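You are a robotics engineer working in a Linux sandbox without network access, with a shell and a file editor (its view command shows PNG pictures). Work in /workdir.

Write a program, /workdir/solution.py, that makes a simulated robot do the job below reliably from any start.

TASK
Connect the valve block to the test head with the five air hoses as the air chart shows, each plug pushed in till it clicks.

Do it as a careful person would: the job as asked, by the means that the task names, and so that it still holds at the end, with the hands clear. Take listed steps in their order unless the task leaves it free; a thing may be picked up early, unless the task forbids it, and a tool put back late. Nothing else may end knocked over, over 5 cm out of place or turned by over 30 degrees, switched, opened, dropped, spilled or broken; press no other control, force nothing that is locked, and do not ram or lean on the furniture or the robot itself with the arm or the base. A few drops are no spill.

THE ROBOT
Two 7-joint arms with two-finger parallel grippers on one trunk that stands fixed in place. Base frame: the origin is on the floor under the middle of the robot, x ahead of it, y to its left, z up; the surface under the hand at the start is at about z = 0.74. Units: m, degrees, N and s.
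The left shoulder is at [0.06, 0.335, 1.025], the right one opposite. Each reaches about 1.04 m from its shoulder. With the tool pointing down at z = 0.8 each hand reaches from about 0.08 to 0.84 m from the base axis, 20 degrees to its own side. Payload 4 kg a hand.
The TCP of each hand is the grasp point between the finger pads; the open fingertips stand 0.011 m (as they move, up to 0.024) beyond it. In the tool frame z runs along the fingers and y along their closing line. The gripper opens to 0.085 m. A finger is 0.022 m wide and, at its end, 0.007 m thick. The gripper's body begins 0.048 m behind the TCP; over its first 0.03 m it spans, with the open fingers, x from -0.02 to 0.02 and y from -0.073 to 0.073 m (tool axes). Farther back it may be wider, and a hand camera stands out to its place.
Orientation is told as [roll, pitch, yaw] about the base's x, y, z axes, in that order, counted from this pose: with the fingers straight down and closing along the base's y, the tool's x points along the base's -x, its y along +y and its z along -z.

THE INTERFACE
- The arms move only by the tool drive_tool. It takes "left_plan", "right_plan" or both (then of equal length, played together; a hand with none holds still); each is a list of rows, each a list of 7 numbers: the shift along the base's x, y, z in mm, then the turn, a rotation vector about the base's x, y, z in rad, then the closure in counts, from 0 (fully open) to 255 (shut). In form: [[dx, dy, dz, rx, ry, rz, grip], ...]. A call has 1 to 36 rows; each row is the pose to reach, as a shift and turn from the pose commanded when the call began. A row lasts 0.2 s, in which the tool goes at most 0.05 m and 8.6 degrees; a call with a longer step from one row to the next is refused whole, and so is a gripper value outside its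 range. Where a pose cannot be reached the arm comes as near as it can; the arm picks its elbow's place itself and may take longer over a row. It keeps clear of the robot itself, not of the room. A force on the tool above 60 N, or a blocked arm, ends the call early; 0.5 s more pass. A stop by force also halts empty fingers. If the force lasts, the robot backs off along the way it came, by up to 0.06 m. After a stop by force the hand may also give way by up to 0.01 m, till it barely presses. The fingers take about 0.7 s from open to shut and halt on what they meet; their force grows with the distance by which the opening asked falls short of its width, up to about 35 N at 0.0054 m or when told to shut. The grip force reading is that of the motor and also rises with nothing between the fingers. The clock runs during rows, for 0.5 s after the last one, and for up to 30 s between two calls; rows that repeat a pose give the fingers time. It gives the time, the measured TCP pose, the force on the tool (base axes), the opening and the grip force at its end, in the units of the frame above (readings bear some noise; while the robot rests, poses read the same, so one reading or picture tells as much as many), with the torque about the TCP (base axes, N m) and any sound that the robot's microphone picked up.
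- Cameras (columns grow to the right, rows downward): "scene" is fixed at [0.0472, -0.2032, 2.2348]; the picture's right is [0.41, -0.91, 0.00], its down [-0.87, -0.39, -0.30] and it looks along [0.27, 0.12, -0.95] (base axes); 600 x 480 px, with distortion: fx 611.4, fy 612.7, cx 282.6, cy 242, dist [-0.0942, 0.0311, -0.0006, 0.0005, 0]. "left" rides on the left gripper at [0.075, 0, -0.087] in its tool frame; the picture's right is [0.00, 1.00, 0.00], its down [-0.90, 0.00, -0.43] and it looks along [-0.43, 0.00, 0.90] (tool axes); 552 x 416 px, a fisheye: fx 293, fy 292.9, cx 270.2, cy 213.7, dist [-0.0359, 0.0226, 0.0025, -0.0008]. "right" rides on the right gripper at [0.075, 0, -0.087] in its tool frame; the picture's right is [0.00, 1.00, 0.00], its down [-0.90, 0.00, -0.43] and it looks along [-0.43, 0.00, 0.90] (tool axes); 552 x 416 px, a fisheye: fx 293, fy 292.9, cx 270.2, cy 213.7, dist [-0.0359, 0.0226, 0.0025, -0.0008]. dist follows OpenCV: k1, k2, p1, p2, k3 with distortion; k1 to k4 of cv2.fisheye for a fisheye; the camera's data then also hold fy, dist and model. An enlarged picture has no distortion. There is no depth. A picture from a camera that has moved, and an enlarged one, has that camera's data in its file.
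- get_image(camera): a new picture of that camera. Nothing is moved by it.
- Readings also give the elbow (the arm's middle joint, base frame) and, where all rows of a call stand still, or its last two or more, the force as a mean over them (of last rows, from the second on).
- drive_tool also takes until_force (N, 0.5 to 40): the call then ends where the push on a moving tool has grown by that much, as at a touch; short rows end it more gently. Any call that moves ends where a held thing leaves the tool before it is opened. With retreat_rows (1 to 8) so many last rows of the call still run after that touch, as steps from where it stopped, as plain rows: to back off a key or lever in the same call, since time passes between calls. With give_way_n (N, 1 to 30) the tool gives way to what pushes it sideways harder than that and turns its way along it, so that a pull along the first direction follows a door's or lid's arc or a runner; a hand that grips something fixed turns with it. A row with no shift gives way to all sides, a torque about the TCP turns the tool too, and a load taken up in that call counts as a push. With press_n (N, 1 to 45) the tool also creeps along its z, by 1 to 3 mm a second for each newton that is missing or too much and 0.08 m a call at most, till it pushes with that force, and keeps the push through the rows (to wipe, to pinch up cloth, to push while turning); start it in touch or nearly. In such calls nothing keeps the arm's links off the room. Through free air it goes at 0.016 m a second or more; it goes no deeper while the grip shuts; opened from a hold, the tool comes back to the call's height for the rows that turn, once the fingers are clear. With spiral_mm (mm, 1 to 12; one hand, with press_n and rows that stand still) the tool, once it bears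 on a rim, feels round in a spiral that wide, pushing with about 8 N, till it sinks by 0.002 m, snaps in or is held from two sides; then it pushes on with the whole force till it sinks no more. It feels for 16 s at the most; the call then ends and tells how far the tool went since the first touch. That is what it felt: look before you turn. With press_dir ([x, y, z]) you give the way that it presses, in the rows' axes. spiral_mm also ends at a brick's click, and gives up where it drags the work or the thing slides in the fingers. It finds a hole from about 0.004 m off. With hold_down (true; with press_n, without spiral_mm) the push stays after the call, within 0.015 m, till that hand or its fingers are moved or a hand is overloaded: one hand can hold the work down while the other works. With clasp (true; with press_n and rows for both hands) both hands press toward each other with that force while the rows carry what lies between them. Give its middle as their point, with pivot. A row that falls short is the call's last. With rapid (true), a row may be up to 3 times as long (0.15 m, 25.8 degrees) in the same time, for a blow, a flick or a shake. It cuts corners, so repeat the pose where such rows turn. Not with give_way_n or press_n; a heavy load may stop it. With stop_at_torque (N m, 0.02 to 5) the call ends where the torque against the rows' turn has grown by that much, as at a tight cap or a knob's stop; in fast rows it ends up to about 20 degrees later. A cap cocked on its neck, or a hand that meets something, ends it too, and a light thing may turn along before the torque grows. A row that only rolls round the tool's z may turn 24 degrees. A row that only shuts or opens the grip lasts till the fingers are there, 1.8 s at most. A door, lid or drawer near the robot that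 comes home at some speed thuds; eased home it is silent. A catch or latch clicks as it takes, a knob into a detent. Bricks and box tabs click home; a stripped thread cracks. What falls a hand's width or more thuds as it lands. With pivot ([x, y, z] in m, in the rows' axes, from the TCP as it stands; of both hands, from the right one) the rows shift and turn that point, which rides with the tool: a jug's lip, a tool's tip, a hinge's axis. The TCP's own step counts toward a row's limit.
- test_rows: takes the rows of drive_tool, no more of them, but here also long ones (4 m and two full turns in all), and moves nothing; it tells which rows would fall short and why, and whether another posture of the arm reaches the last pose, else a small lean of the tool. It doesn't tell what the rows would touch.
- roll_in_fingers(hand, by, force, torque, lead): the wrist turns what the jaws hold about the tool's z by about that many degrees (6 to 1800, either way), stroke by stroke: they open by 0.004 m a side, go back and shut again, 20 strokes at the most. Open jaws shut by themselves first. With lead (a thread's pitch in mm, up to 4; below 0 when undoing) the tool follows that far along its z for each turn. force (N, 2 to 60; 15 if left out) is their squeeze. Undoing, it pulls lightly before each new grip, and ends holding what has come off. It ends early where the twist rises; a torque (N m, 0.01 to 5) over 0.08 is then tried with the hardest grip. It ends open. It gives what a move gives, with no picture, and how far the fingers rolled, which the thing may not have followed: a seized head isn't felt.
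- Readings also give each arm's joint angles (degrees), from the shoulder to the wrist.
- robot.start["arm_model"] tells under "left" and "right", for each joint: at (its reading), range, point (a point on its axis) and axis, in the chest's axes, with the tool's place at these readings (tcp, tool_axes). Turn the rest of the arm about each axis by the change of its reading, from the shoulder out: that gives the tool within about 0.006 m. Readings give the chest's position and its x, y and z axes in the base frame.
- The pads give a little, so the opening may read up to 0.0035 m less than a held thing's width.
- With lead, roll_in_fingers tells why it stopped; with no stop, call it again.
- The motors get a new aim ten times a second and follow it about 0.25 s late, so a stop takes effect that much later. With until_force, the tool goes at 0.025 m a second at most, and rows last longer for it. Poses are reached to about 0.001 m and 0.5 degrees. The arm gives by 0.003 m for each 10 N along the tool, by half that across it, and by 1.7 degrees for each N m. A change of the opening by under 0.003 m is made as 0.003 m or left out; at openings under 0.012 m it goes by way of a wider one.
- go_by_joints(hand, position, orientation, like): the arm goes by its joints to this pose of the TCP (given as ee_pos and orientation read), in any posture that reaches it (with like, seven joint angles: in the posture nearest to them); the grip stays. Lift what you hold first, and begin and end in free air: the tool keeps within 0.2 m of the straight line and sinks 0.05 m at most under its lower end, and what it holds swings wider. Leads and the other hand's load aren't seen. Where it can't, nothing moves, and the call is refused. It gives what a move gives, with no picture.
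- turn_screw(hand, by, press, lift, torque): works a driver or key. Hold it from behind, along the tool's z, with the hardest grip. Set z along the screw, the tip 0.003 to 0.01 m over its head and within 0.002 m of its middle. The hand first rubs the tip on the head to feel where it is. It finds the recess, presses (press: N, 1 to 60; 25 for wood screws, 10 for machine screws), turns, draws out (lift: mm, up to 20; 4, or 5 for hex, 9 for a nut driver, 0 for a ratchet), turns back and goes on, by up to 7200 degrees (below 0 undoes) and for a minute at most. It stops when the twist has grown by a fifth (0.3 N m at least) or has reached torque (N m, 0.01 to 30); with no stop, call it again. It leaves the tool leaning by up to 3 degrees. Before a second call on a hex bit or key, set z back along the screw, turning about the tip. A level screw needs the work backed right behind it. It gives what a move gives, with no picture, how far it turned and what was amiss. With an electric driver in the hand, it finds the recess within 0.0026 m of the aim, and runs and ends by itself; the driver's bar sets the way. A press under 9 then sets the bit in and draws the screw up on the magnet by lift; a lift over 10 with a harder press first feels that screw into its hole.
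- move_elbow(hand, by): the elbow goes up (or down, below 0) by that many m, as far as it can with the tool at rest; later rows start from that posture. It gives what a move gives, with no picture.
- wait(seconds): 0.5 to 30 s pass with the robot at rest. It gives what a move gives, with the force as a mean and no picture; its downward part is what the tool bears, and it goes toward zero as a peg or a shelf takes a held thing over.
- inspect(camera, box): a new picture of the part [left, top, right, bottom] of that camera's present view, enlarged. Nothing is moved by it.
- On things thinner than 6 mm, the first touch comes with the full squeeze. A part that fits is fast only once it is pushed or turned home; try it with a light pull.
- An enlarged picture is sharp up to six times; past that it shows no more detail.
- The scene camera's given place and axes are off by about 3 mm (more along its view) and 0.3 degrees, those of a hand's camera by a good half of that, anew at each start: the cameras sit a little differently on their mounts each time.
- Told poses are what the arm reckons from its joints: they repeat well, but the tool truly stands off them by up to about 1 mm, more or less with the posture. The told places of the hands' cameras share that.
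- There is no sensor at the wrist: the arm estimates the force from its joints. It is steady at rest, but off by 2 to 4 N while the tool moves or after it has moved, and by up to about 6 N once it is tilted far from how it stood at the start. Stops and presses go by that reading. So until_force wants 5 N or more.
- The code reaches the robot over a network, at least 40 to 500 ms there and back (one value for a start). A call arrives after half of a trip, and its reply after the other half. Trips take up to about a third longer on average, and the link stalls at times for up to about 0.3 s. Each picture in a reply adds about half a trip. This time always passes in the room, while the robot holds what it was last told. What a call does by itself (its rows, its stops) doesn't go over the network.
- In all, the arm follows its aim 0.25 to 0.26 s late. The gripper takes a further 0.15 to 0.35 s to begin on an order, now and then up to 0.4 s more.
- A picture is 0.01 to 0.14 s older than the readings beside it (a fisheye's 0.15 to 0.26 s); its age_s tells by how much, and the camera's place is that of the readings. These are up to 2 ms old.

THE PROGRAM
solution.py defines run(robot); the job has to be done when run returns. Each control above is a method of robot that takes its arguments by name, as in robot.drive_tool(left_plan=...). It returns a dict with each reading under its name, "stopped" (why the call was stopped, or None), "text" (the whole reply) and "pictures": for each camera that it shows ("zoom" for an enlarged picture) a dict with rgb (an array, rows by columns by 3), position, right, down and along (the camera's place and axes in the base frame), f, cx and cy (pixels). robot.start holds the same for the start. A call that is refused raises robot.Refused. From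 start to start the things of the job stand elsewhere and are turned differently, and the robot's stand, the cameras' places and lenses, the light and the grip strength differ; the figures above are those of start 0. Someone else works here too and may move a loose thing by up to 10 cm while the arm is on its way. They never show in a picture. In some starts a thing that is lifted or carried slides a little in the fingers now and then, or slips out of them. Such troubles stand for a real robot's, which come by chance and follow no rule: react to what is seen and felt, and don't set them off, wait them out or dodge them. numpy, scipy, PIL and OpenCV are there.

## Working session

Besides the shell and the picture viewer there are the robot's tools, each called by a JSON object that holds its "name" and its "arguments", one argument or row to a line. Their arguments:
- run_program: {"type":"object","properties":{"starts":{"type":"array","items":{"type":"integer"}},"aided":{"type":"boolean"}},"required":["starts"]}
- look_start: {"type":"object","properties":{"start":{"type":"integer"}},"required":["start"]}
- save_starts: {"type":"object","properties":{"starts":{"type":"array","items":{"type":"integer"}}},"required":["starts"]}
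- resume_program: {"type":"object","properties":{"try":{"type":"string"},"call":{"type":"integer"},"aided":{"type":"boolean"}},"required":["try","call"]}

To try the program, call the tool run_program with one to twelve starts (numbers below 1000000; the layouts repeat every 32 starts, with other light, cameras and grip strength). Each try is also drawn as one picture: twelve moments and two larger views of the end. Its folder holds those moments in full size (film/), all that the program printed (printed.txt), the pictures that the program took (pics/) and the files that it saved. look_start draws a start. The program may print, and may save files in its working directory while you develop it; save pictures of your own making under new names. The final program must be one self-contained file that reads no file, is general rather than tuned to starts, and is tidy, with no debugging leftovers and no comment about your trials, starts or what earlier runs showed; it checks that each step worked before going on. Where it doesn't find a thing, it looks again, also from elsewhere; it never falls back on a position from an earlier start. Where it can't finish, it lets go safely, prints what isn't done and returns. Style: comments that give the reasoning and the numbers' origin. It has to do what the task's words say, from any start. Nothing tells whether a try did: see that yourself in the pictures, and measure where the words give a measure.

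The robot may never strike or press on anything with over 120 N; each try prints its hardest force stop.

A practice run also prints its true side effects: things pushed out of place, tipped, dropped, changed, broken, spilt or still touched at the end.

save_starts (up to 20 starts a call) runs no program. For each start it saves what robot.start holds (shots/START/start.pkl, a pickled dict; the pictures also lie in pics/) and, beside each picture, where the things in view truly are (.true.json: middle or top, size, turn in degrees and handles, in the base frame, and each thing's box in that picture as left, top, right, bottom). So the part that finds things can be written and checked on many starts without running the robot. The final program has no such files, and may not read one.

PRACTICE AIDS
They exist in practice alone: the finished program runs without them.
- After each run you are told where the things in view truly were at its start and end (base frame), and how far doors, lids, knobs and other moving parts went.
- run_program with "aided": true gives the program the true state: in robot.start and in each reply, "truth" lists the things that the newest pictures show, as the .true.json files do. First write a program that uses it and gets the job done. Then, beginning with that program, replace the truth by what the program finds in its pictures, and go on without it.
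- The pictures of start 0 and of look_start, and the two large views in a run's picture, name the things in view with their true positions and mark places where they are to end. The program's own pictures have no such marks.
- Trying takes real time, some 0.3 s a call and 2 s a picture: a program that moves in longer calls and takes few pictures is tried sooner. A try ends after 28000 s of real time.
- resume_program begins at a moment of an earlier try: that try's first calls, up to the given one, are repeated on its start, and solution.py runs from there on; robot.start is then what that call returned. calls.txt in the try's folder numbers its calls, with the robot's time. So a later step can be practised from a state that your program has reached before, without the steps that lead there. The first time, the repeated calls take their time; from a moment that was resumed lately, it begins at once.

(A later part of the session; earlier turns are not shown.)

View /workdir/view/m.png

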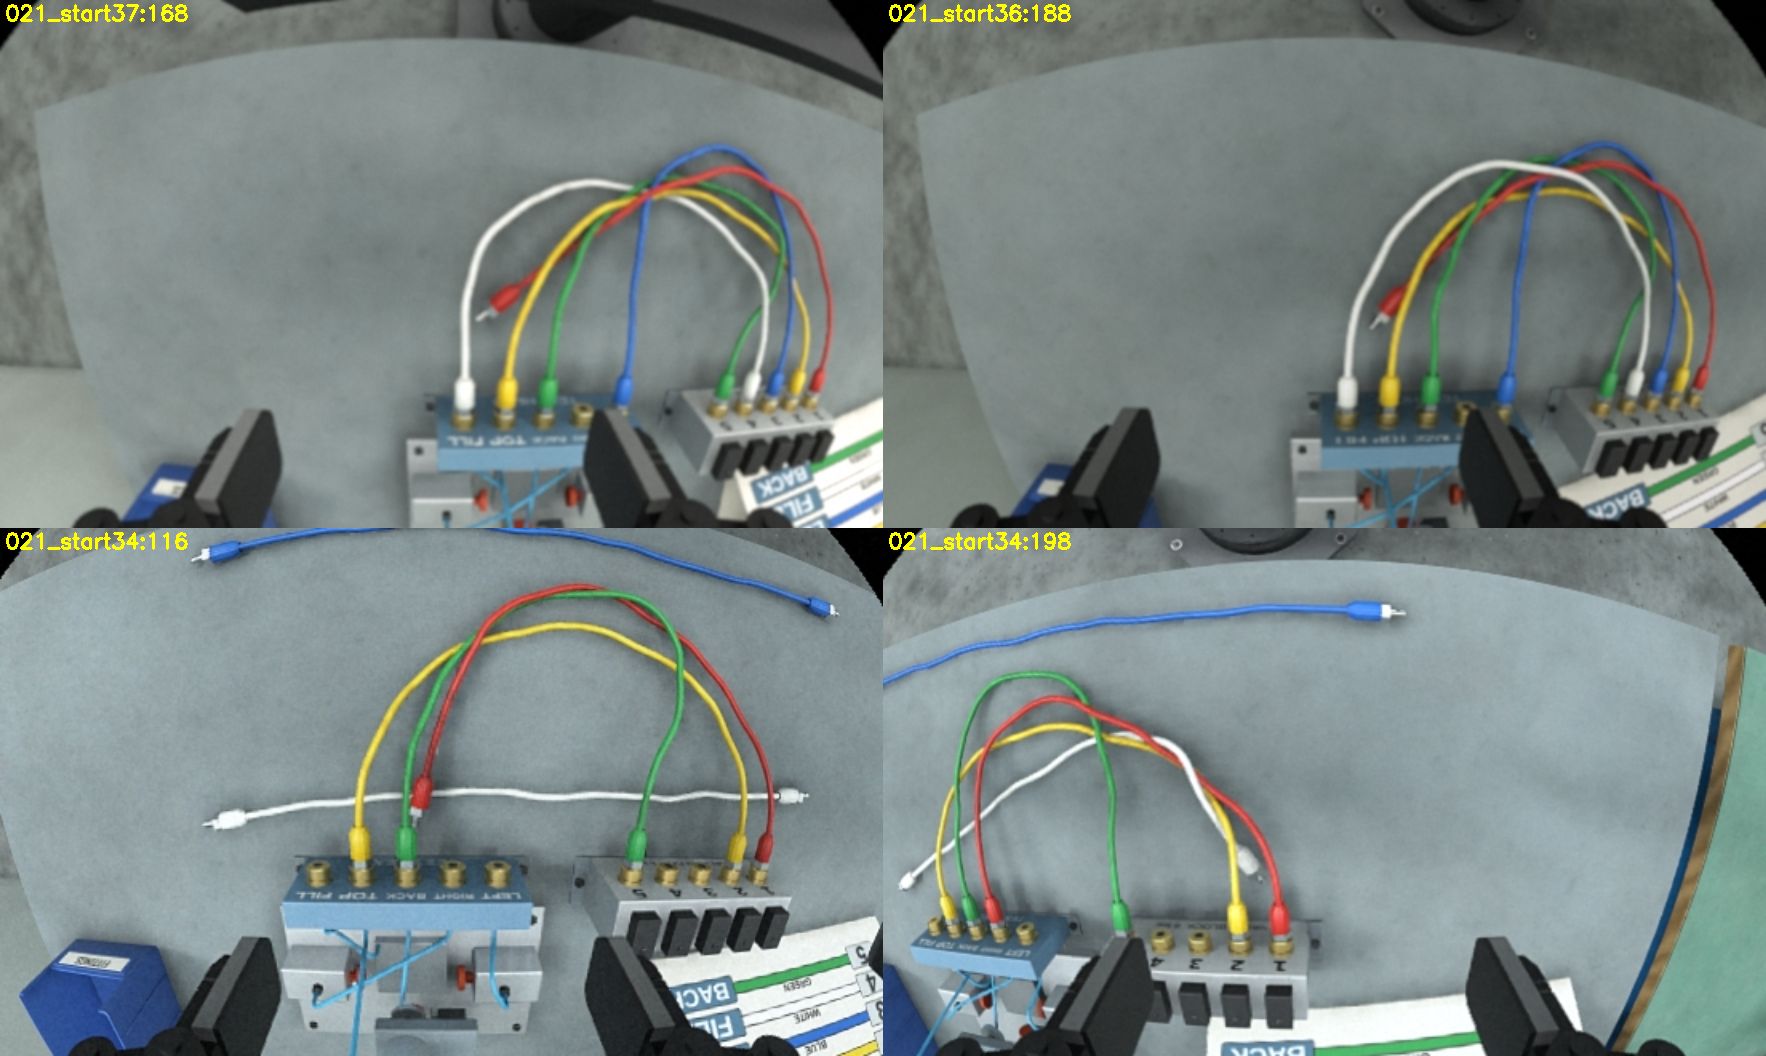

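```bash
cd /workdir; ls; wc -l src/*.py dev/*.py; cat src/10_core.py
```

```text
base_exp.py
build.sh
dev
exp1.py
exp2.py
geo.py
mont.py
pics
runs
shots
solution.py
src
src_v1
src_v2
src_v3
start0
t1.py
t10.py
t11.py
t12.py
t13.py
t14.py
t15.py
t16.py
t17.py
t18.py
t19.py
t2.py
t20.py
t21.py
t22.py
t23.py
t24.py
t3.py
t4.py
t5.py
t6.py
t7.py
t8.py
t9.py
view
   143 src/10_core.py
    81 src/20_ports.py
    99 src/25_chart.py
   230 src/30_map.py
   148 src/35_plug.py
   380 src/40_plan.py
   165 src/50_arms.py
   465 src/60_job.py
    12 dev/brief.py
    66 dev/collect.py
    62 dev/data.py
     7 dev/exp_collect.py
    25 dev/exp_droop.py
    27 dev/exp_fault.py
    28 dev/exp_hold.py
    25 dev/holds.py
    15 dev/log.py
    63 dev/rec.py
    54 dev/replay.py
    10 dev/show.py
  2105 total
from collections import Counter, defaultdict, namedtuple
from itertools import permutations

import cv2
import numpy as np
from scipy import ndimage, optimize, sparse
from scipy.sparse import csgraph
from scipy.spatial.transform import Rotation

HANDS = ("left", "right")
SIDE = {"left": 1.0, "right": -1.0}
UP = np.array([0.0, 0.0, 1.0])

# ---- The robot (m), from its description unless said otherwise ----
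BENCH_Z = 0.74                                  # first guess; the ports' height refines it
TOOL_DOWN = np.diag([-1.0, 1.0, -1.0])          # tool axes at orientation [0, 0, 0]
MOUNT = np.array([0.075, 0.0, -0.087])          # hand camera in the tool frame
FINGERTIP = 0.0237                              # beyond the TCP when nearly shut
OPEN, SHUT = 0, 255
SHOULDER = np.array([0.06, 0.335, 1.025])       # the left one
WRIST = 0.31                                    # behind the TCP
NEAREST = 0.242                                 # the folded elbow keeps the wrist 0.234 from the shoulder
# The grey side strip of an open finger pad, measured in the hand cameras' pictures:
# its plane (tool x), the y of its middle, its width and the z of its rear end.
STRIP_X, STRIP_Y, STRIP_WIDTH, STRIP_REAR = 0.011, 0.04683, 0.0052, -0.026

# ---- The parts (m), measured in close pictures ----
PORT_PITCH = 0.036
PORT_HEIGHT = 0.052                             # bore above the bench
COUPLER_LENGTH, COUPLER_RADIUS = 0.018, 0.011
# Along a plug from its tip: steel nipple, steel hex, coloured sleeve, its taper.
NIPPLE_END, HEX_END, SLEEVE_END, PLUG_END = 0.0128, 0.020, 0.040, 0.0464
NIPPLE_RADIUS, SLEEVE_RADIUS, TAPER_RADIUS, HOSE_RADIUS = 0.0036, 0.0078, 0.0047, 0.003
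CHAMFER = 0.0011                                # of the nipple's tip
HOSE_LENGTH = 0.527                             # between the plugs
# The pads (22 mm wide) grip the sleeve alone: on the hex's corners a plug swivels and jams.
GRIP_AT = 0.0335
# Hue of each hose (degrees) once the bench's own colour is divided out; white has none.
HUES = {"red": 0.0, "yellow": 44.0, "green": 123.0, "blue": 219.0}
COLOURS = (*HUES, "white")
# Boxes round each fixture: inward from, inward to, half width, height (from the middle port).
VALVE_BLOCK = [(COUPLER_LENGTH, 0.074, 0.098, 0.108), (COUPLER_LENGTH - 0.004, 0.06, 0.116, 0.008)]
TEST_HEAD = [(COUPLER_LENGTH, 0.042, 0.098, 0.095), (COUPLER_LENGTH - 0.004, 0.05, 0.116, 0.008),
             (0.05, 0.235, 0.128, 0.02), (0.055, 0.235, 0.118, 0.1), (0.06, 0.235, 0.06, 0.225)]


def unit(v):
    return v / (np.linalg.norm(v, axis=-1, keepdims=True) + 1e-12)


def heading(yaw, pitch=0.0):
    """Unit vector at this yaw and this rise above the level (rad)."""
    return np.array([np.cos(yaw) * np.cos(pitch), np.sin(yaw) * np.cos(pitch), np.sin(pitch)])


def ramp(value, low, high):
    return np.clip((value - low) / (high - low), 0.0, 1.0)


def peak_at(values, places):
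    """Place of the highest value, refined by a parabola through its neighbours."""
    i = int(np.argmax(values[1:-1])) + 1
    a, b, c = values[i - 1:i + 2]
    return places[i] + np.clip(0.5 * (a - c) / (a - 2 * b + c - 1e-12), -1, 1) * (places[1] - places[0])


def counts(opening):
    """Gripper value for an opening: 85 mm over 255 counts, linear within 0.3 mm."""
    return int(round(255 * (1 - opening / 0.085)))


# ======================================================================== cameras

class View:
    """A hand camera's picture with its geometry and the pose of the tool that took it."""

    # Camera axes (right, down, along) in the tool frame: it leans by 25.48 degrees.
    LEAN = np.radians(25.48)
    IN_TOOL = np.array([[0, 1, 0], [-np.cos(LEAN), 0, -np.sin(LEAN)], [-np.sin(LEAN), 0, np.cos(LEAN)]])

    def __init__(self, picture, offset=np.zeros(3), mount=MOUNT, balance=np.ones(3)):
        self.rgb = np.asarray(picture["rgb"], np.float32)
        self.balance = balance                          # the grey bench's tint in this camera
        u, _, vt = np.linalg.svd(np.array([picture[k] for k in ("right", "down", "along")], float))
        self.axes = u @ vt
        self.tool_axes = self.axes.T @ self.IN_TOOL
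        self.tcp = np.asarray(picture["position"], float) - self.tool_axes @ MOUNT - offset
        self.position = self.tcp + self.tool_axes @ mount
        self.focal = np.array([picture["f"], picture.get("fy", picture["f"])])
        self.centre = np.array([picture["cx"], picture["cy"]])
        self.fisheye = np.asarray(picture["dist"]) if picture.get("model") == "fisheye" else None

    def _bend(self, angle):
        return np.polyval(np.r_[self.fisheye[::-1], 1.0], angle * angle)

    def project(self, points):
        c = (np.asarray(points) - self.position) @ self.axes.T
        if self.fisheye is None:
            return c[..., :2] / np.maximum(c[..., 2:], 1e-6) * self.focal + self.centre
        radius = np.hypot(c[..., 0], c[..., 1]) + 1e-12
        angle = np.arctan2(radius, c[..., 2])
        return c[..., :2] * (angle * self._bend(angle) / radius)[..., None] * self.focal + self.centre

    def rays(self, pixels):
        """Unit rays (base frame) through pixels of an enlarged picture."""
        flat = (np.asarray(pixels, float) - self.centre) / self.focal
        return unit(np.concatenate([flat, np.ones_like(flat[..., :1])], -1)) @ self.axes

    def sample(self, points, image=None):
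        """The picture (or an image derived from it) at a 2-d array of points; 0 outside."""
        pixels = self.project(points).astype(np.float32)
        return cv2.remap(self.rgb if image is None else image, pixels[..., 0], pixels[..., 1], cv2.INTER_LINEAR)

    def from_tool(self, points):
        return np.asarray(points) @ self.tool_axes.T + self.tcp

    def to_tool(self, points):
        return (np.asarray(points) - self.tcp) @ self.tool_axes


def measure_mount(view):
    """The camera's true place in the tool frame, from a picture of the open fingers.

    The picture is laid on the plane of the pads' grey side strips. A camera that sits
    nearer to that plane than told shows them further apart; the other two errors shift them.
    """
    ys, zs = np.arange(0.036, 0.058, 0.0001), np.arange(-0.036, -0.004, 0.0001)
    width = int(round(STRIP_WIDTH / 0.0001))
    middles, rears = [], []
    for side in (-1, 1):
        z, y = np.meshgrid(zs, side * ys, indexing="ij")
        grey = view.sample(view.from_tool(np.stack([np.full_like(y, STRIP_X), y, z], -1))).mean(2)
        slope = ndimage.gaussian_filter1d(grey[zs > -0.019].mean(0), 3, order=1)
        rise, fall = slope[:-width], -slope[width:]
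        middle = peak_at(np.minimum(rise, fall) + 0.5 * (rise + fall), ys) + STRIP_WIDTH / 2
        along = ndimage.gaussian_filter1d(grey[:, abs(ys - middle) < 0.0017].mean(1), 4, order=1)
        middles.append(side * middle)
        rears.append(peak_at(along[zs < -0.018], zs))
    scale = (middles[1] - middles[0]) / (2 * STRIP_Y)
    mount = np.array([STRIP_X + (MOUNT[0] - STRIP_X) / scale, -np.mean(middles) / scale,
                      STRIP_REAR - (np.mean(rears) - MOUNT[2]) / scale])
    plausible = abs(rears[0] - rears[1]) < 0.002 and np.linalg.norm(mount - MOUNT) < 0.009
    return mount if plausible else None
```

```bash
cd /workdir; cat src/60_job.py
```

```text
# ======================================================================== the job

class Job:
    # A posture from which each wrist has its full outward turn, with the elbows up and out.
    POSTURE = {"left": [5, 20, -32, 80, 10, 82, 143], "right": [-35, 26, -68, 85, 24, 85, 147]}
    TRAVEL = 0.15               # TCP above the bench: the fingertips clear the valves by 18 mm
    CARRY = 0.11                # with a plug: they clear the seated ones by 26 mm
    MOST_PITCH = np.radians(11)     # leaning further over a port, the gripper would touch the fixture
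    MAX_ROUNDS = 60

    def __init__(self, robot):
        self.arms = Arms(robot)
        self.rows, self.middle, self.chart = None, None, None
        self.floor = {hand: BENCH_Z for hand in HANDS}  # as each arm reckons it
        self.seated = set()                             # (hand, port) of the plugs that have clicked
        self.checked = False                            # whether all ten were then seen to be home
        self.carried = {}                               # hand: the poses it went through with a plug
        self.attempts, self.pressed = Counter(), Counter()
        self.tried = defaultdict(list)                  # colour: where its hose was gripped to be moved
        self.shifts = 0                                 # since the last hose was connected

    # ---- finding the fixtures and reading the chart ----

    def unwind(self):
        """Brings an arm that has wound itself up back into the known posture, well above the work."""
        arms = self.arms
        wound = [hand for hand in HANDS
                 if np.abs(np.subtract(arms.reading[hand + "_joint angles"], self.POSTURE[hand])).max() > 70]
        homes = {hand: Pose([0.42, SIDE[hand] * 0.24 - 0.06, 1.14]) for hand in HANDS}
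        for hand in wound:
            note("unwind", hand, arms.reading[hand + "_joint angles"])
            try:
                arms.move({side: [home] for side, home in homes.items()})
            except Setback:
                # A wound arm may run into a joint's end on the way; it need only be clear of the work.
                if arms.pose(hand).position[2] < BENCH_Z + 0.28:
                    raise
            arms.call("go_by_joints", hand=hand, position=homes[hand].position.tolist(),
                      orientation=[0, 0, 0], like=self.POSTURE[hand])
        return bool(wound)

    def calibrate(self):
        """Measures where each hand's camera truly sits, and its colour cast."""
        arms = self.arms
        for hand in HANDS:
            view = arms.view(hand, arms.robot.start["pictures"][hand])
            mount = measure_mount(view)
            if mount is None:
                mount = measure_mount(arms.look(hand))
            arms.mount[hand] = MOUNT if mount is None else mount
            tint = np.median(view.rgb[60:200, 150:400], (0, 1))     # mostly bench, above the fingers
            arms.balance[hand] = tint / tint.mean()

    def find_fixtures(self):
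        """Rough places of the two rows of ports; each hand serves the one on its side."""
        found = []
        for x, spread, pitch in ((0.44, 0.17, -15), (0.5, 0.25, -20), (0.36, 0.12, -25), (0.56, 0.33, -10)):
            self.arms.move({hand: [Pose([x, SIDE[hand] * spread - 0.06, 1.1], 0, np.radians(pitch))] for hand in HANDS})
            found += [f for hand in HANDS for f in find_rows(self.arms.look(hand)) if f[0] > 0.15]
            rows = [row for _, row in sorted(found, key=lambda f: -f[0])]
            others = [row for row in rows if abs(row.middle[1] - rows[0].middle[1]) > 5 * PORT_PITCH]
            if others:
                return dict(zip(HANDS, sorted([rows[0], others[0]], key=lambda row: -row.middle[1])))
        raise Setback("the valve block and the test head were not both found")

    def measure_ports(self, rough):
        """Each hand measures its row from close by, so that its arm's own errors cancel.

        Returns the lettering at the ports. The tool leans back to keep the fingers out of the way.
        """
        arms = self.arms
        views, rows = {hand: [] for hand in HANDS}, {}
        for back, aside, up, pitch in ((0.05, 0, 0.098, -35), (0.03, 0, 0.083, -10), (0.07, 0.02, 0.09, -30),
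                                       (0.04, -0.02, 0.1, -20)):
            arms.move({hand: [Pose(row.middle - back * row.inward + aside * row.leftward + up * UP, row.yaw,
                                   np.radians(pitch))] for hand, row in rough.items()})
            for hand, row in rough.items():
                if rows.get(hand) is None:
                    views[hand].append(arms.look_at(hand, row.middle + 0.009 * row.inward + 0.012 * UP, (140, 60)))
                    rows[hand] = fit_row(row, views[hand])
            if None not in rows.values():
                break
        else:
            raise Setback("the ports could not be measured")
        for hand, row in rows.items():
            face = views[hand][0].sample((row.ports[:4] + row.ports[1:])[None] / 2 + COUPLER_LENGTH * row.inward)
            row.boxes = TEST_HEAD if np.median(face[..., 2] / face[..., 0]) > 1.35 else VALVE_BLOCK    # the head is blue
        self.rows = rows
        self.middle = np.mean([row.middle for row in rows.values()], 0)
        self.floor = {hand: row.middle[2] - PORT_HEIGHT for hand, row in rows.items()}
        return {hand: port_labels(rows[hand], views[hand][0]) for hand in HANDS}

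    def find_chart(self, labels):
        """Looks for the chart behind the fixtures, from several places if need be."""
        arms = self.arms
        self.go_to_survey()
        for hand, aside, up in (("left", 0.26, 0.36), ("left", 0.16, 0.42), ("left", 0.38, 0.36),
                                ("right", -0.2, 0.38), ("left", 0.26, 0.46), ("right", -0.36, 0.38)):
            place = [self.middle[0] - 0.07, self.middle[1] + aside, self.floor[hand] + up]
            arms.move({hand: [Pose(place, 0, np.radians(-40))]})
            bars = find_bars(arms.look(hand))
            if bars is not None:
                low, high = np.vstack(bars).min(0), np.vstack(bars).max(0)
                # The labels stand out by half a bar's length on each side.
                self.chart = read_chart(arms.enlarge(hand, (low + high) / 2, 1.1 * (high - low).max()), labels)
                if self.chart:
                    return
        raise Setback("the air chart could not be read")

    # ---- surveying ----

    def height(self, hand, above):
        return self.floor[hand] + above

    def rise(self, hands=HANDS):
        """Takes these hands straight up to where they can travel."""
        poses = {hand: self.arms.pose(hand) for hand in hands}
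        low = {hand: [pose.at_height(self.height(hand, self.TRAVEL))] for hand, pose in poses.items()
               if pose.position[2] < self.height(hand, self.TRAVEL - 0.005)}
        if low:
            self.arms.move(low)

    def go_to_survey(self, shift=(0.0, 0.0)):
        """From here the two cameras see the bench from its front edge to the ports."""
        self.rise()
        self.arms.grip = {hand: OPEN for hand in HANDS}
        paths = {hand: [Pose([self.middle[0] - 0.15 + shift[0], self.middle[1] + SIDE[hand] * (0.23 + shift[1]),
                              self.height(hand, 0.3)])] for hand in HANDS}
        self.arms.move(paths)
        if self.unwind():
            self.arms.move(paths)

    def survey(self):
        """The present Layout; where a plug doesn't show, more pictures are taken from elsewhere."""
        views = []
        connected = [colour for colour in COLOURS if colour not in dict(self.missing())]
        for shift in ((0.0, 0.0), (0.07, -0.12), (-0.05, 0.14)):
            self.go_to_survey(shift)
            views += [self.arms.look(hand) for hand in HANDS]
            bench = BenchMap(views, self.rows, self.middle[2] - PORT_HEIGHT, self.seated, connected)
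            layout = Layout(bench, self.rows, self.chart, self.seated)
            if not layout.unseen and all(None not in plugs.values() for plugs in layout.plugs.values()):
                break
        return layout

    # ---- gripping ----

    def grip_pose(self, hand, point, yaw, opening):
        """The pose that grips what lies at this point, with the fingertips just off the bench."""
        foot = point * [1, 1, 0] + self.height(hand, 0.0) * UP
        lean = least_lean(hand, foot, yaw) or 0.0
        # A hose is so thin that the fingertips must all but touch the bench.
        gap = max(0.0015 if opening == GRIP_OPENING else 0.0002, (opening / 2 + FINGER_THICKNESS) * abs(lean))
        axis = Pose(foot + SLEEVE_RADIUS * UP, self.arms.wrist_yaw(hand, yaw), 0.0, lean)
        return axis.backed(FINGERTIP + gap - SLEEVE_RADIUS)

    def approach(self, poses):
        """Takes the working hands to these poses from above, and an idle one out of their way."""
        paths = {}
        for hand in HANDS:
            idle = Pose([self.middle[0] - 0.17, self.middle[1] + SIDE[hand] * 0.45, self.height(hand, 0.3)])
            goal = poses.get(hand, idle)
            paths[hand] = [goal.at_height(max(goal.position[2], self.height(hand, self.TRAVEL + 0.05))), goal]
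        self.arms.move(paths)

    def look_at_plugs(self, colour, plugs):
        """Measures each plug from where the hand will come, so that its height doesn't matter."""
        poses = {}
        for hand, plug in plugs.items():
            pose = self.grip_pose(hand, plug.point, plug.yaw, GRIP_OPENING).backed(0.125).moved(MOUNT[0] * plug.axis)
            while fixture_gap(self.rows, self.seated, placed(GRIPPER, pose.position - FINGERTIP * UP, plug.yaw)).min() < 0.012:
                pose = pose.backed(0.02)
            poses[hand] = pose
        self.approach(poses)
        found = {}
        for hand, plug in plugs.items():
            guess = Plug([*plug.point[:2], self.height(hand, SLEEVE_RADIUS)], plug.yaw)
            found[hand] = fit_lying_plug([self.arms.look_at(hand, guess.at(0.027), 60)], colour, guess)
            if found[hand].score < 0.6:
                raise Setback(f"the {colour} plug no longer lies where it was seen")
        return found

    def take(self, poses, opening):
        """Lowers the hands into these poses and shuts them. Returns the poses they grip in."""
        arms, on_plug = self.arms, opening == GRIP_OPENING
        arms.grip.update({hand: counts(opening) for hand in poses})
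        paths = {}
        for hand, pose in poses.items():
            above = pose.backed(self.height(hand, self.TRAVEL) - pose.position[2])
            paths[hand] = [above.at_height(max(arms.pose(hand).position[2], above.position[2])), above, pose.backed(0.025)]
        arms.move(paths, step=0.025)
        for hand, pose in poses.items():
            try:
                arms.move({hand: [pose]}, step=0.005, until_force=10)
            except Setback:
                # A finger that stands on a neighbouring hose still reaches below a plug's middle.
                if arms.pose(hand).position[2] - pose.position[2] > (0.0045 if on_plug else 0.002):
                    raise
        arms.set_grip({hand: SHUT for hand in poses})
        low, high = (0.0135, 0.0172) if on_plug else (0.0015, 0.008)
        for hand in poses:
            if not low < arms.width(hand) < high:
                raise Setback(f"the {hand} fingers shut on {1000 * arms.width(hand):.1f} mm")
        return {hand: arms.pose(hand) for hand in poses}

    def let_go(self, hands):
        """Opens just enough to clear a sleeve and not the neighbours, and rises."""
        self.arms.set_grip({hand: counts(GRIP_OPENING) for hand in hands})
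        for hand in hands:
            self.carried.pop(hand, None)
        self.rise(hands)

    def carry(self, paths):
        """Moves what is held, gently enough to stop before a caught hose unlatches a plug (11 N)."""
        try:
            self.arms.move(paths, step=0.02, until_force=8)
        except Setback:
            for hand, path in paths.items():
                now = self.arms.pose(hand).position
                self.carried[hand] += path[:int(np.argmin([np.linalg.norm(p.position - now) for p in path]))]
            raise
        for hand, path in paths.items():
            self.carried[hand] += path

    def free_hands(self):
        """After a setback: lays down what is held, back along the way it came, and rises."""
        held = {hand: path[::-1] for hand, path in self.carried.items() if self.arms.width(hand) > 0.0015}
        try:
            if len(held) < 2:
                self.let_go([hand for hand in HANDS if hand not in held])
            if held:
                legs = max(len(path) for path in held.values())
                self.arms.move({hand: path[:1] * (legs - len(path)) + path for hand, path in held.items()},
                               step=0.02, until_force=12)
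        finally:
            if held:
                self.let_go(list(held))

    # ---- moving a plug aside, and connecting a hose ----

    def shift(self, shift):
        """Moves a hose a little, lifted over its neighbours, so that the plugs can be gripped cleanly."""
        grip, hand = shift.grip, shift.grip.hand
        self.shifts += 1
        self.tried[shift.colour].append(flat(grip.point))
        pose = self.grip_pose(hand, grip.point, grip.yaw, grip.opening)
        self.approach({hand: pose.backed(0.125)})
        start = self.take({hand: pose}, grip.opening)[hand]
        goal = Pose(start.position + shift.move, *(start.angles + [shift.turn, 0, 0]))
        # It is laid down from a hose's thickness up, in case another one lies there.
        self.carried[hand] = [start.moved(0.004 * UP)]
        self.carry({hand: [start.moved(0.025 * UP), goal.moved(0.025 * UP)]})
        del self.carried[hand]
        self.arms.move({hand: [goal.moved(0.005 * UP)]}, until_force=8)
        self.let_go([hand])

    def connect(self, colour, plugs):
        """Picks up the hose's loose plugs, one in each hand, and plugs them in."""
        plugs = self.look_at_plugs(colour, plugs)
        starts = self.take({hand: self.grip_pose(hand, plug.point, plug.yaw, GRIP_OPENING)
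                            for hand, plug in plugs.items()}, GRIP_OPENING)
        ports = {hand: self.port(colour, hand) for hand in HANDS}
        paths, holds = {}, {}
        for hand, start in starts.items():
            row = self.rows[hand]
            holds[hand] = Plug([0, 0, self.height(hand, SLEEVE_RADIUS) - start.position[2]], 0.0)
            ready = Pose(ports[hand] - 0.075 * row.inward, row.yaw).at_height(self.height(hand, self.CARRY))
            if hand == "right":                         # it waits its turn clear of the left hand
                ready.position[1] = min(ready.position[1], ports["left"][1] - 0.185)
            # Lift with slack and draw the hose out from under seated plugs while it is still low.
            # Then turn the plug ahead of bringing it in, so that the hose bows out in one clean loop.
            lifted = start.moved(0.03 * UP - 0.01 * heading(start.angles[0]))
            drawn = Pose(lifted.toward(ready, 0.1).position, *lifted.toward(ready, 0.2).angles)
            bent = Pose(lifted.toward(ready, 0.3).position, *lifted.toward(ready, 0.55).angles)
            bent = bent.at_height(ready.position[2])
            for pose in (drawn, bent):
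                pose.position[0] = min(pose.position[0], ready.position[0] - 0.02)
            self.carried[hand] = [start.moved(0.004 * UP)]
            paths[hand] = [lifted, drawn, bent, ready]
        self.carry(paths)
        for hand in starts:
            self.insert(colour, hand, holds[hand])
            self.let_go([hand])
            for path in self.carried.values():
                # Should the second plug have to be laid down again, it is now on a tether.
                for pose in path:
                    pose.position[1] = np.clip(pose.position[1], *(ports[hand][1] + np.array([-0.42, 0.42])))
                self.arms.move({hand: [self.arms.pose(hand).moved([-0.02, 0.08 * SIDE[hand], 0.03])]})

    def port(self, colour, hand):
        return self.rows[hand].ports[self.chart[colour][hand]]

    def insert(self, colour, hand, hold):
        """Pushes the held plug home. 'hold' is its place from the TCP with the tool upright at yaw 0."""
        arms, row, port = self.arms, self.rows[hand], self.port(colour, hand)

        def stand_off(above):
            # The push will tip the tool forward by 1.7 degrees; the hose's weight tips the plug back.
            tip = Pose(port - 0.015 * row.inward + above * UP, row.yaw, min(hold.pitch - np.radians(0.7), self.MOST_PITCH))
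            return tip.moved(-tip.rotation.apply(hold.at(0.0)))

        # A plug latches at about 20 N and begins to slide in the fingers at about 30.
        for force in (25, 28, 30):
            # From here the camera sees the steel nipple against the brass coupler.
            pose = stand_off(0.024)
            arms.move({hand: [pose.at_height(max(arms.pose(hand).position[2], pose.position[2])), pose]}, step=0.025)
            hold = self.measure_hold(colour, hand, hold)
            arms.move({hand: [stand_off(0.0)]}, step=0.015)
            if self.push_home(colour, hand, hold, force):
                return
            arms.move({hand: [arms.pose(hand).moved(-0.025 * row.inward)]}, step=0.01)
        raise Setback(f"the {colour} plug didn't click in")

    def push_home(self, colour, hand, hold, force):
        """Feels for the bore and pushes until the latch clicks; tells whether it did."""
        arms, row, port = self.arms, self.rows[hand], self.port(colour, hand)
        clicks = arms.clicks

        def tip():
            pose = arms.pose(hand)
            return pose.position + pose.rotation.apply(hold.at(0.0))

        def press(turn, shares, **options):
            rows = [[0, 0, 0, *np.radians(share * turn).tolist(), SHUT] for share in shares]
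            arms.call("drive_tool", **{hand + "_plan": rows}, press_n=force, press_dir=row.inward.tolist(),
                      pivot=(tip() - 0.004 * row.inward - arms.pose(hand).position).tolist(), **options)
            note("press", colour, hand, 1000 * row.local(tip() - port + row.middle), np.degrees(arms.pose(hand).angles), arms.clicks - clicks, str(arms.reading["stopped"])[-60:-50], true_hold(colour, arms.pose(hand)))

        press(np.zeros(3), [0, 0, 0], spiral_mm=6)
        # A nipple that is cocked by over 2 degrees jams half way in; rocking it under the push frees it.
        for pitch, yaw in ((-3, 0), (-3, 0), (6, 0), (3, 0), (-4, 3), (0, -6)):
            if arms.clicks > clicks or (tip() - port) @ row.inward < 0.003 or arms.width(hand) < 0.012:
                break
            press(pitch * row.leftward + yaw * UP, [0, 0, 0, 1 / 3, 2 / 3, 1, 1, 1])
        arms.relax(hand)
        if arms.clicks > clicks:
            self.seated.add((hand, self.chart[colour][hand]))
            self.carried.pop(hand, None)
        return arms.clicks > clicks

    def measure_hold(self, colour, hand, hold):
        """How the plug now lies in the fingers: its hose tilts it, and it may have slid."""
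        pose = self.arms.pose(hand)
        if self.arms.width(hand) < 0.012:
            raise Setback(f"the {colour} plug slipped out of the {hand} hand")
        guess = Plug(pose.position + pose.rotation.apply(hold.point), pose.angles[0], hold.pitch - pose.angles[1])
        plug = fit_held_plug(self.arms.look_at(hand, guess.at(0.025), 75), colour, guess)
        note("hold", colour, hand, 1000 * pose.rotation.inv().apply(plug.at(0.023) - pose.position), np.degrees(plug.pitch + pose.angles[1]), plug.score, true_hold(colour, pose))
        if plug.score < 0.12:
            return hold
        # The pads keep it centred and straight from side to side.
        hold = Plug(pose.rotation.inv().apply(plug.point - pose.position) * [1, 0, 1], 0.0, plug.pitch + pose.angles[1])
        # Rocking makes up for 8 degrees; 9 mm further back the fingers would meet the coupler first.
        if hold.pitch > self.MOST_PITCH + np.radians(8) or hold.point[0] < -0.008:
            raise Setback(f"the {colour} plug has shifted too far in the {hand} hand")
        return hold

    # ---- checking ----

    def check_seats(self):
        """Looks at all ten plugs, since a tug on a hose can unlatch one without a sound.

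        One that stands out is pushed home again; one that has gone counts as loose.
        """
        arms = self.arms
        unsure, found = [(colour, hand) for colour in COLOURS for hand in HANDS], {}
        for back, aside in ((0.01, 0.0), (0.03, 0.04), (0.03, -0.04)):
            arms.grip = {hand: OPEN for hand in HANDS}
            self.approach({hand: Pose(row.middle - back * row.inward + aside * row.leftward, row.yaw)
                           .at_height(self.height(hand, self.TRAVEL)) for hand, row in self.rows.items()})
            for colour, hand in list(unsure):
                row = self.rows[hand]
                home = Plug(self.port(colour, hand) - (GRIP_AT - NIPPLE_END) * row.inward, row.yaw)
                plug = fit_seated_plug(arms.look_at(hand, home.at(0.03), 50), colour, home)
                note("seat", colour, hand, 1000 * (plug.point - home.point), plug.score)
                if plug.score > 0.5:
                    unsure.remove((colour, hand))
                    found[colour, hand] = plug, (plug.point - home.point) @ row.inward
            if not unsure:
                break
        # The plugs of a row share most of their error; one by one they scatter by 0.5 mm.
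        proud = []
        for (colour, hand), (plug, depth) in found.items():
            usual = np.median([other for (_, side), (_, other) in found.items() if side == hand])
            if depth < max(usual - 0.0014, -0.002) - 0.0005 * self.pressed[colour, hand]:
                proud.append((colour, hand, plug))
        self.seated -= {(hand, self.chart[colour][hand]) for colour, hand in unsure}
        self.checked = not unsure and not proud
        for colour, hand, plug in proud:
            self.pressed[colour, hand] += 1
            hold = Plug([0, 0, -0.0175], 0.0)
            pose = Pose(plug.point - hold.point, self.rows[hand].yaw)
            self.approach({hand: pose.at_height(self.height(hand, self.TRAVEL))})
            self.take({hand: pose}, GRIP_OPENING)
            self.push_home(colour, hand, hold, 28)
            self.let_go([hand])

    # ---- the whole ----

    def missing(self):
        return [(colour, hand) for colour, ports in self.chart.items() for hand in HANDS
                if (hand, ports[hand]) not in self.seated]

    def work_round(self):
        """Surveys the bench, then connects a hose or first moves one out of harm's way."""
        layout = self.survey()
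        if not layout.hoses:
            raise Setback(f"no {layout.unseen[0]} hose is to be seen")
        colour = layout.next_hose(self.attempts)
        # While no hose can be taken the moves grow bolder; while one can, each must promise more.
        shift = layout.best_shift(self.tried, 1.0 if colour else 0.8 ** self.shifts)
        note("round", colour, layout.troubles(layout.costs).min(), shift, layout=layout, shift=shift)
        if shift and (colour is None or shift.gain > 0.2 + 0.06 * self.shifts):
            self.shift(shift)
        elif colour:
            self.attempts[colour] += 1
            self.connect(colour, layout.plugs[colour])
            self.shifts = 0
        else:
            raise Setback("none of the loose hoses can be gripped")

    def do(self):
        """Works in rounds; each begins with free hands and a fresh look."""
        tidy = True
        for _ in range(self.MAX_ROUNDS):
            try:
                if not tidy:
                    self.free_hands()
                    tidy = True
                if not self.chart:
                    self.rise()
                    self.unwind()
                    self.calibrate()
                    self.find_chart(self.measure_ports(self.find_fixtures()))
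                elif self.missing():
                    self.work_round()
                elif not self.checked:
                    self.check_seats()
                else:
                    break
            except Setback as trouble:
                print("Trying again:", trouble)
                tidy = False
        try:
            if not tidy:
                self.free_hands()
            if self.rows:
                self.go_to_survey()
        except Setback as trouble:
            print("The hands could not be drawn clear:", trouble)


def run(robot):
    job = Job(robot)
    job.do()
    if job.checked:
        print("All five hoses are connected as the chart shows.")
    elif not job.chart:
        print("Not done: the ports and the chart could not be made out; no hose is connected.")
    elif job.missing():
        print("Not done:", ", ".join(f"the {colour} hose's {hand} plug" for colour, hand in job.missing()))
    else:
        print("Not done: all plugs clicked, but not all were then seen to be home.")
```

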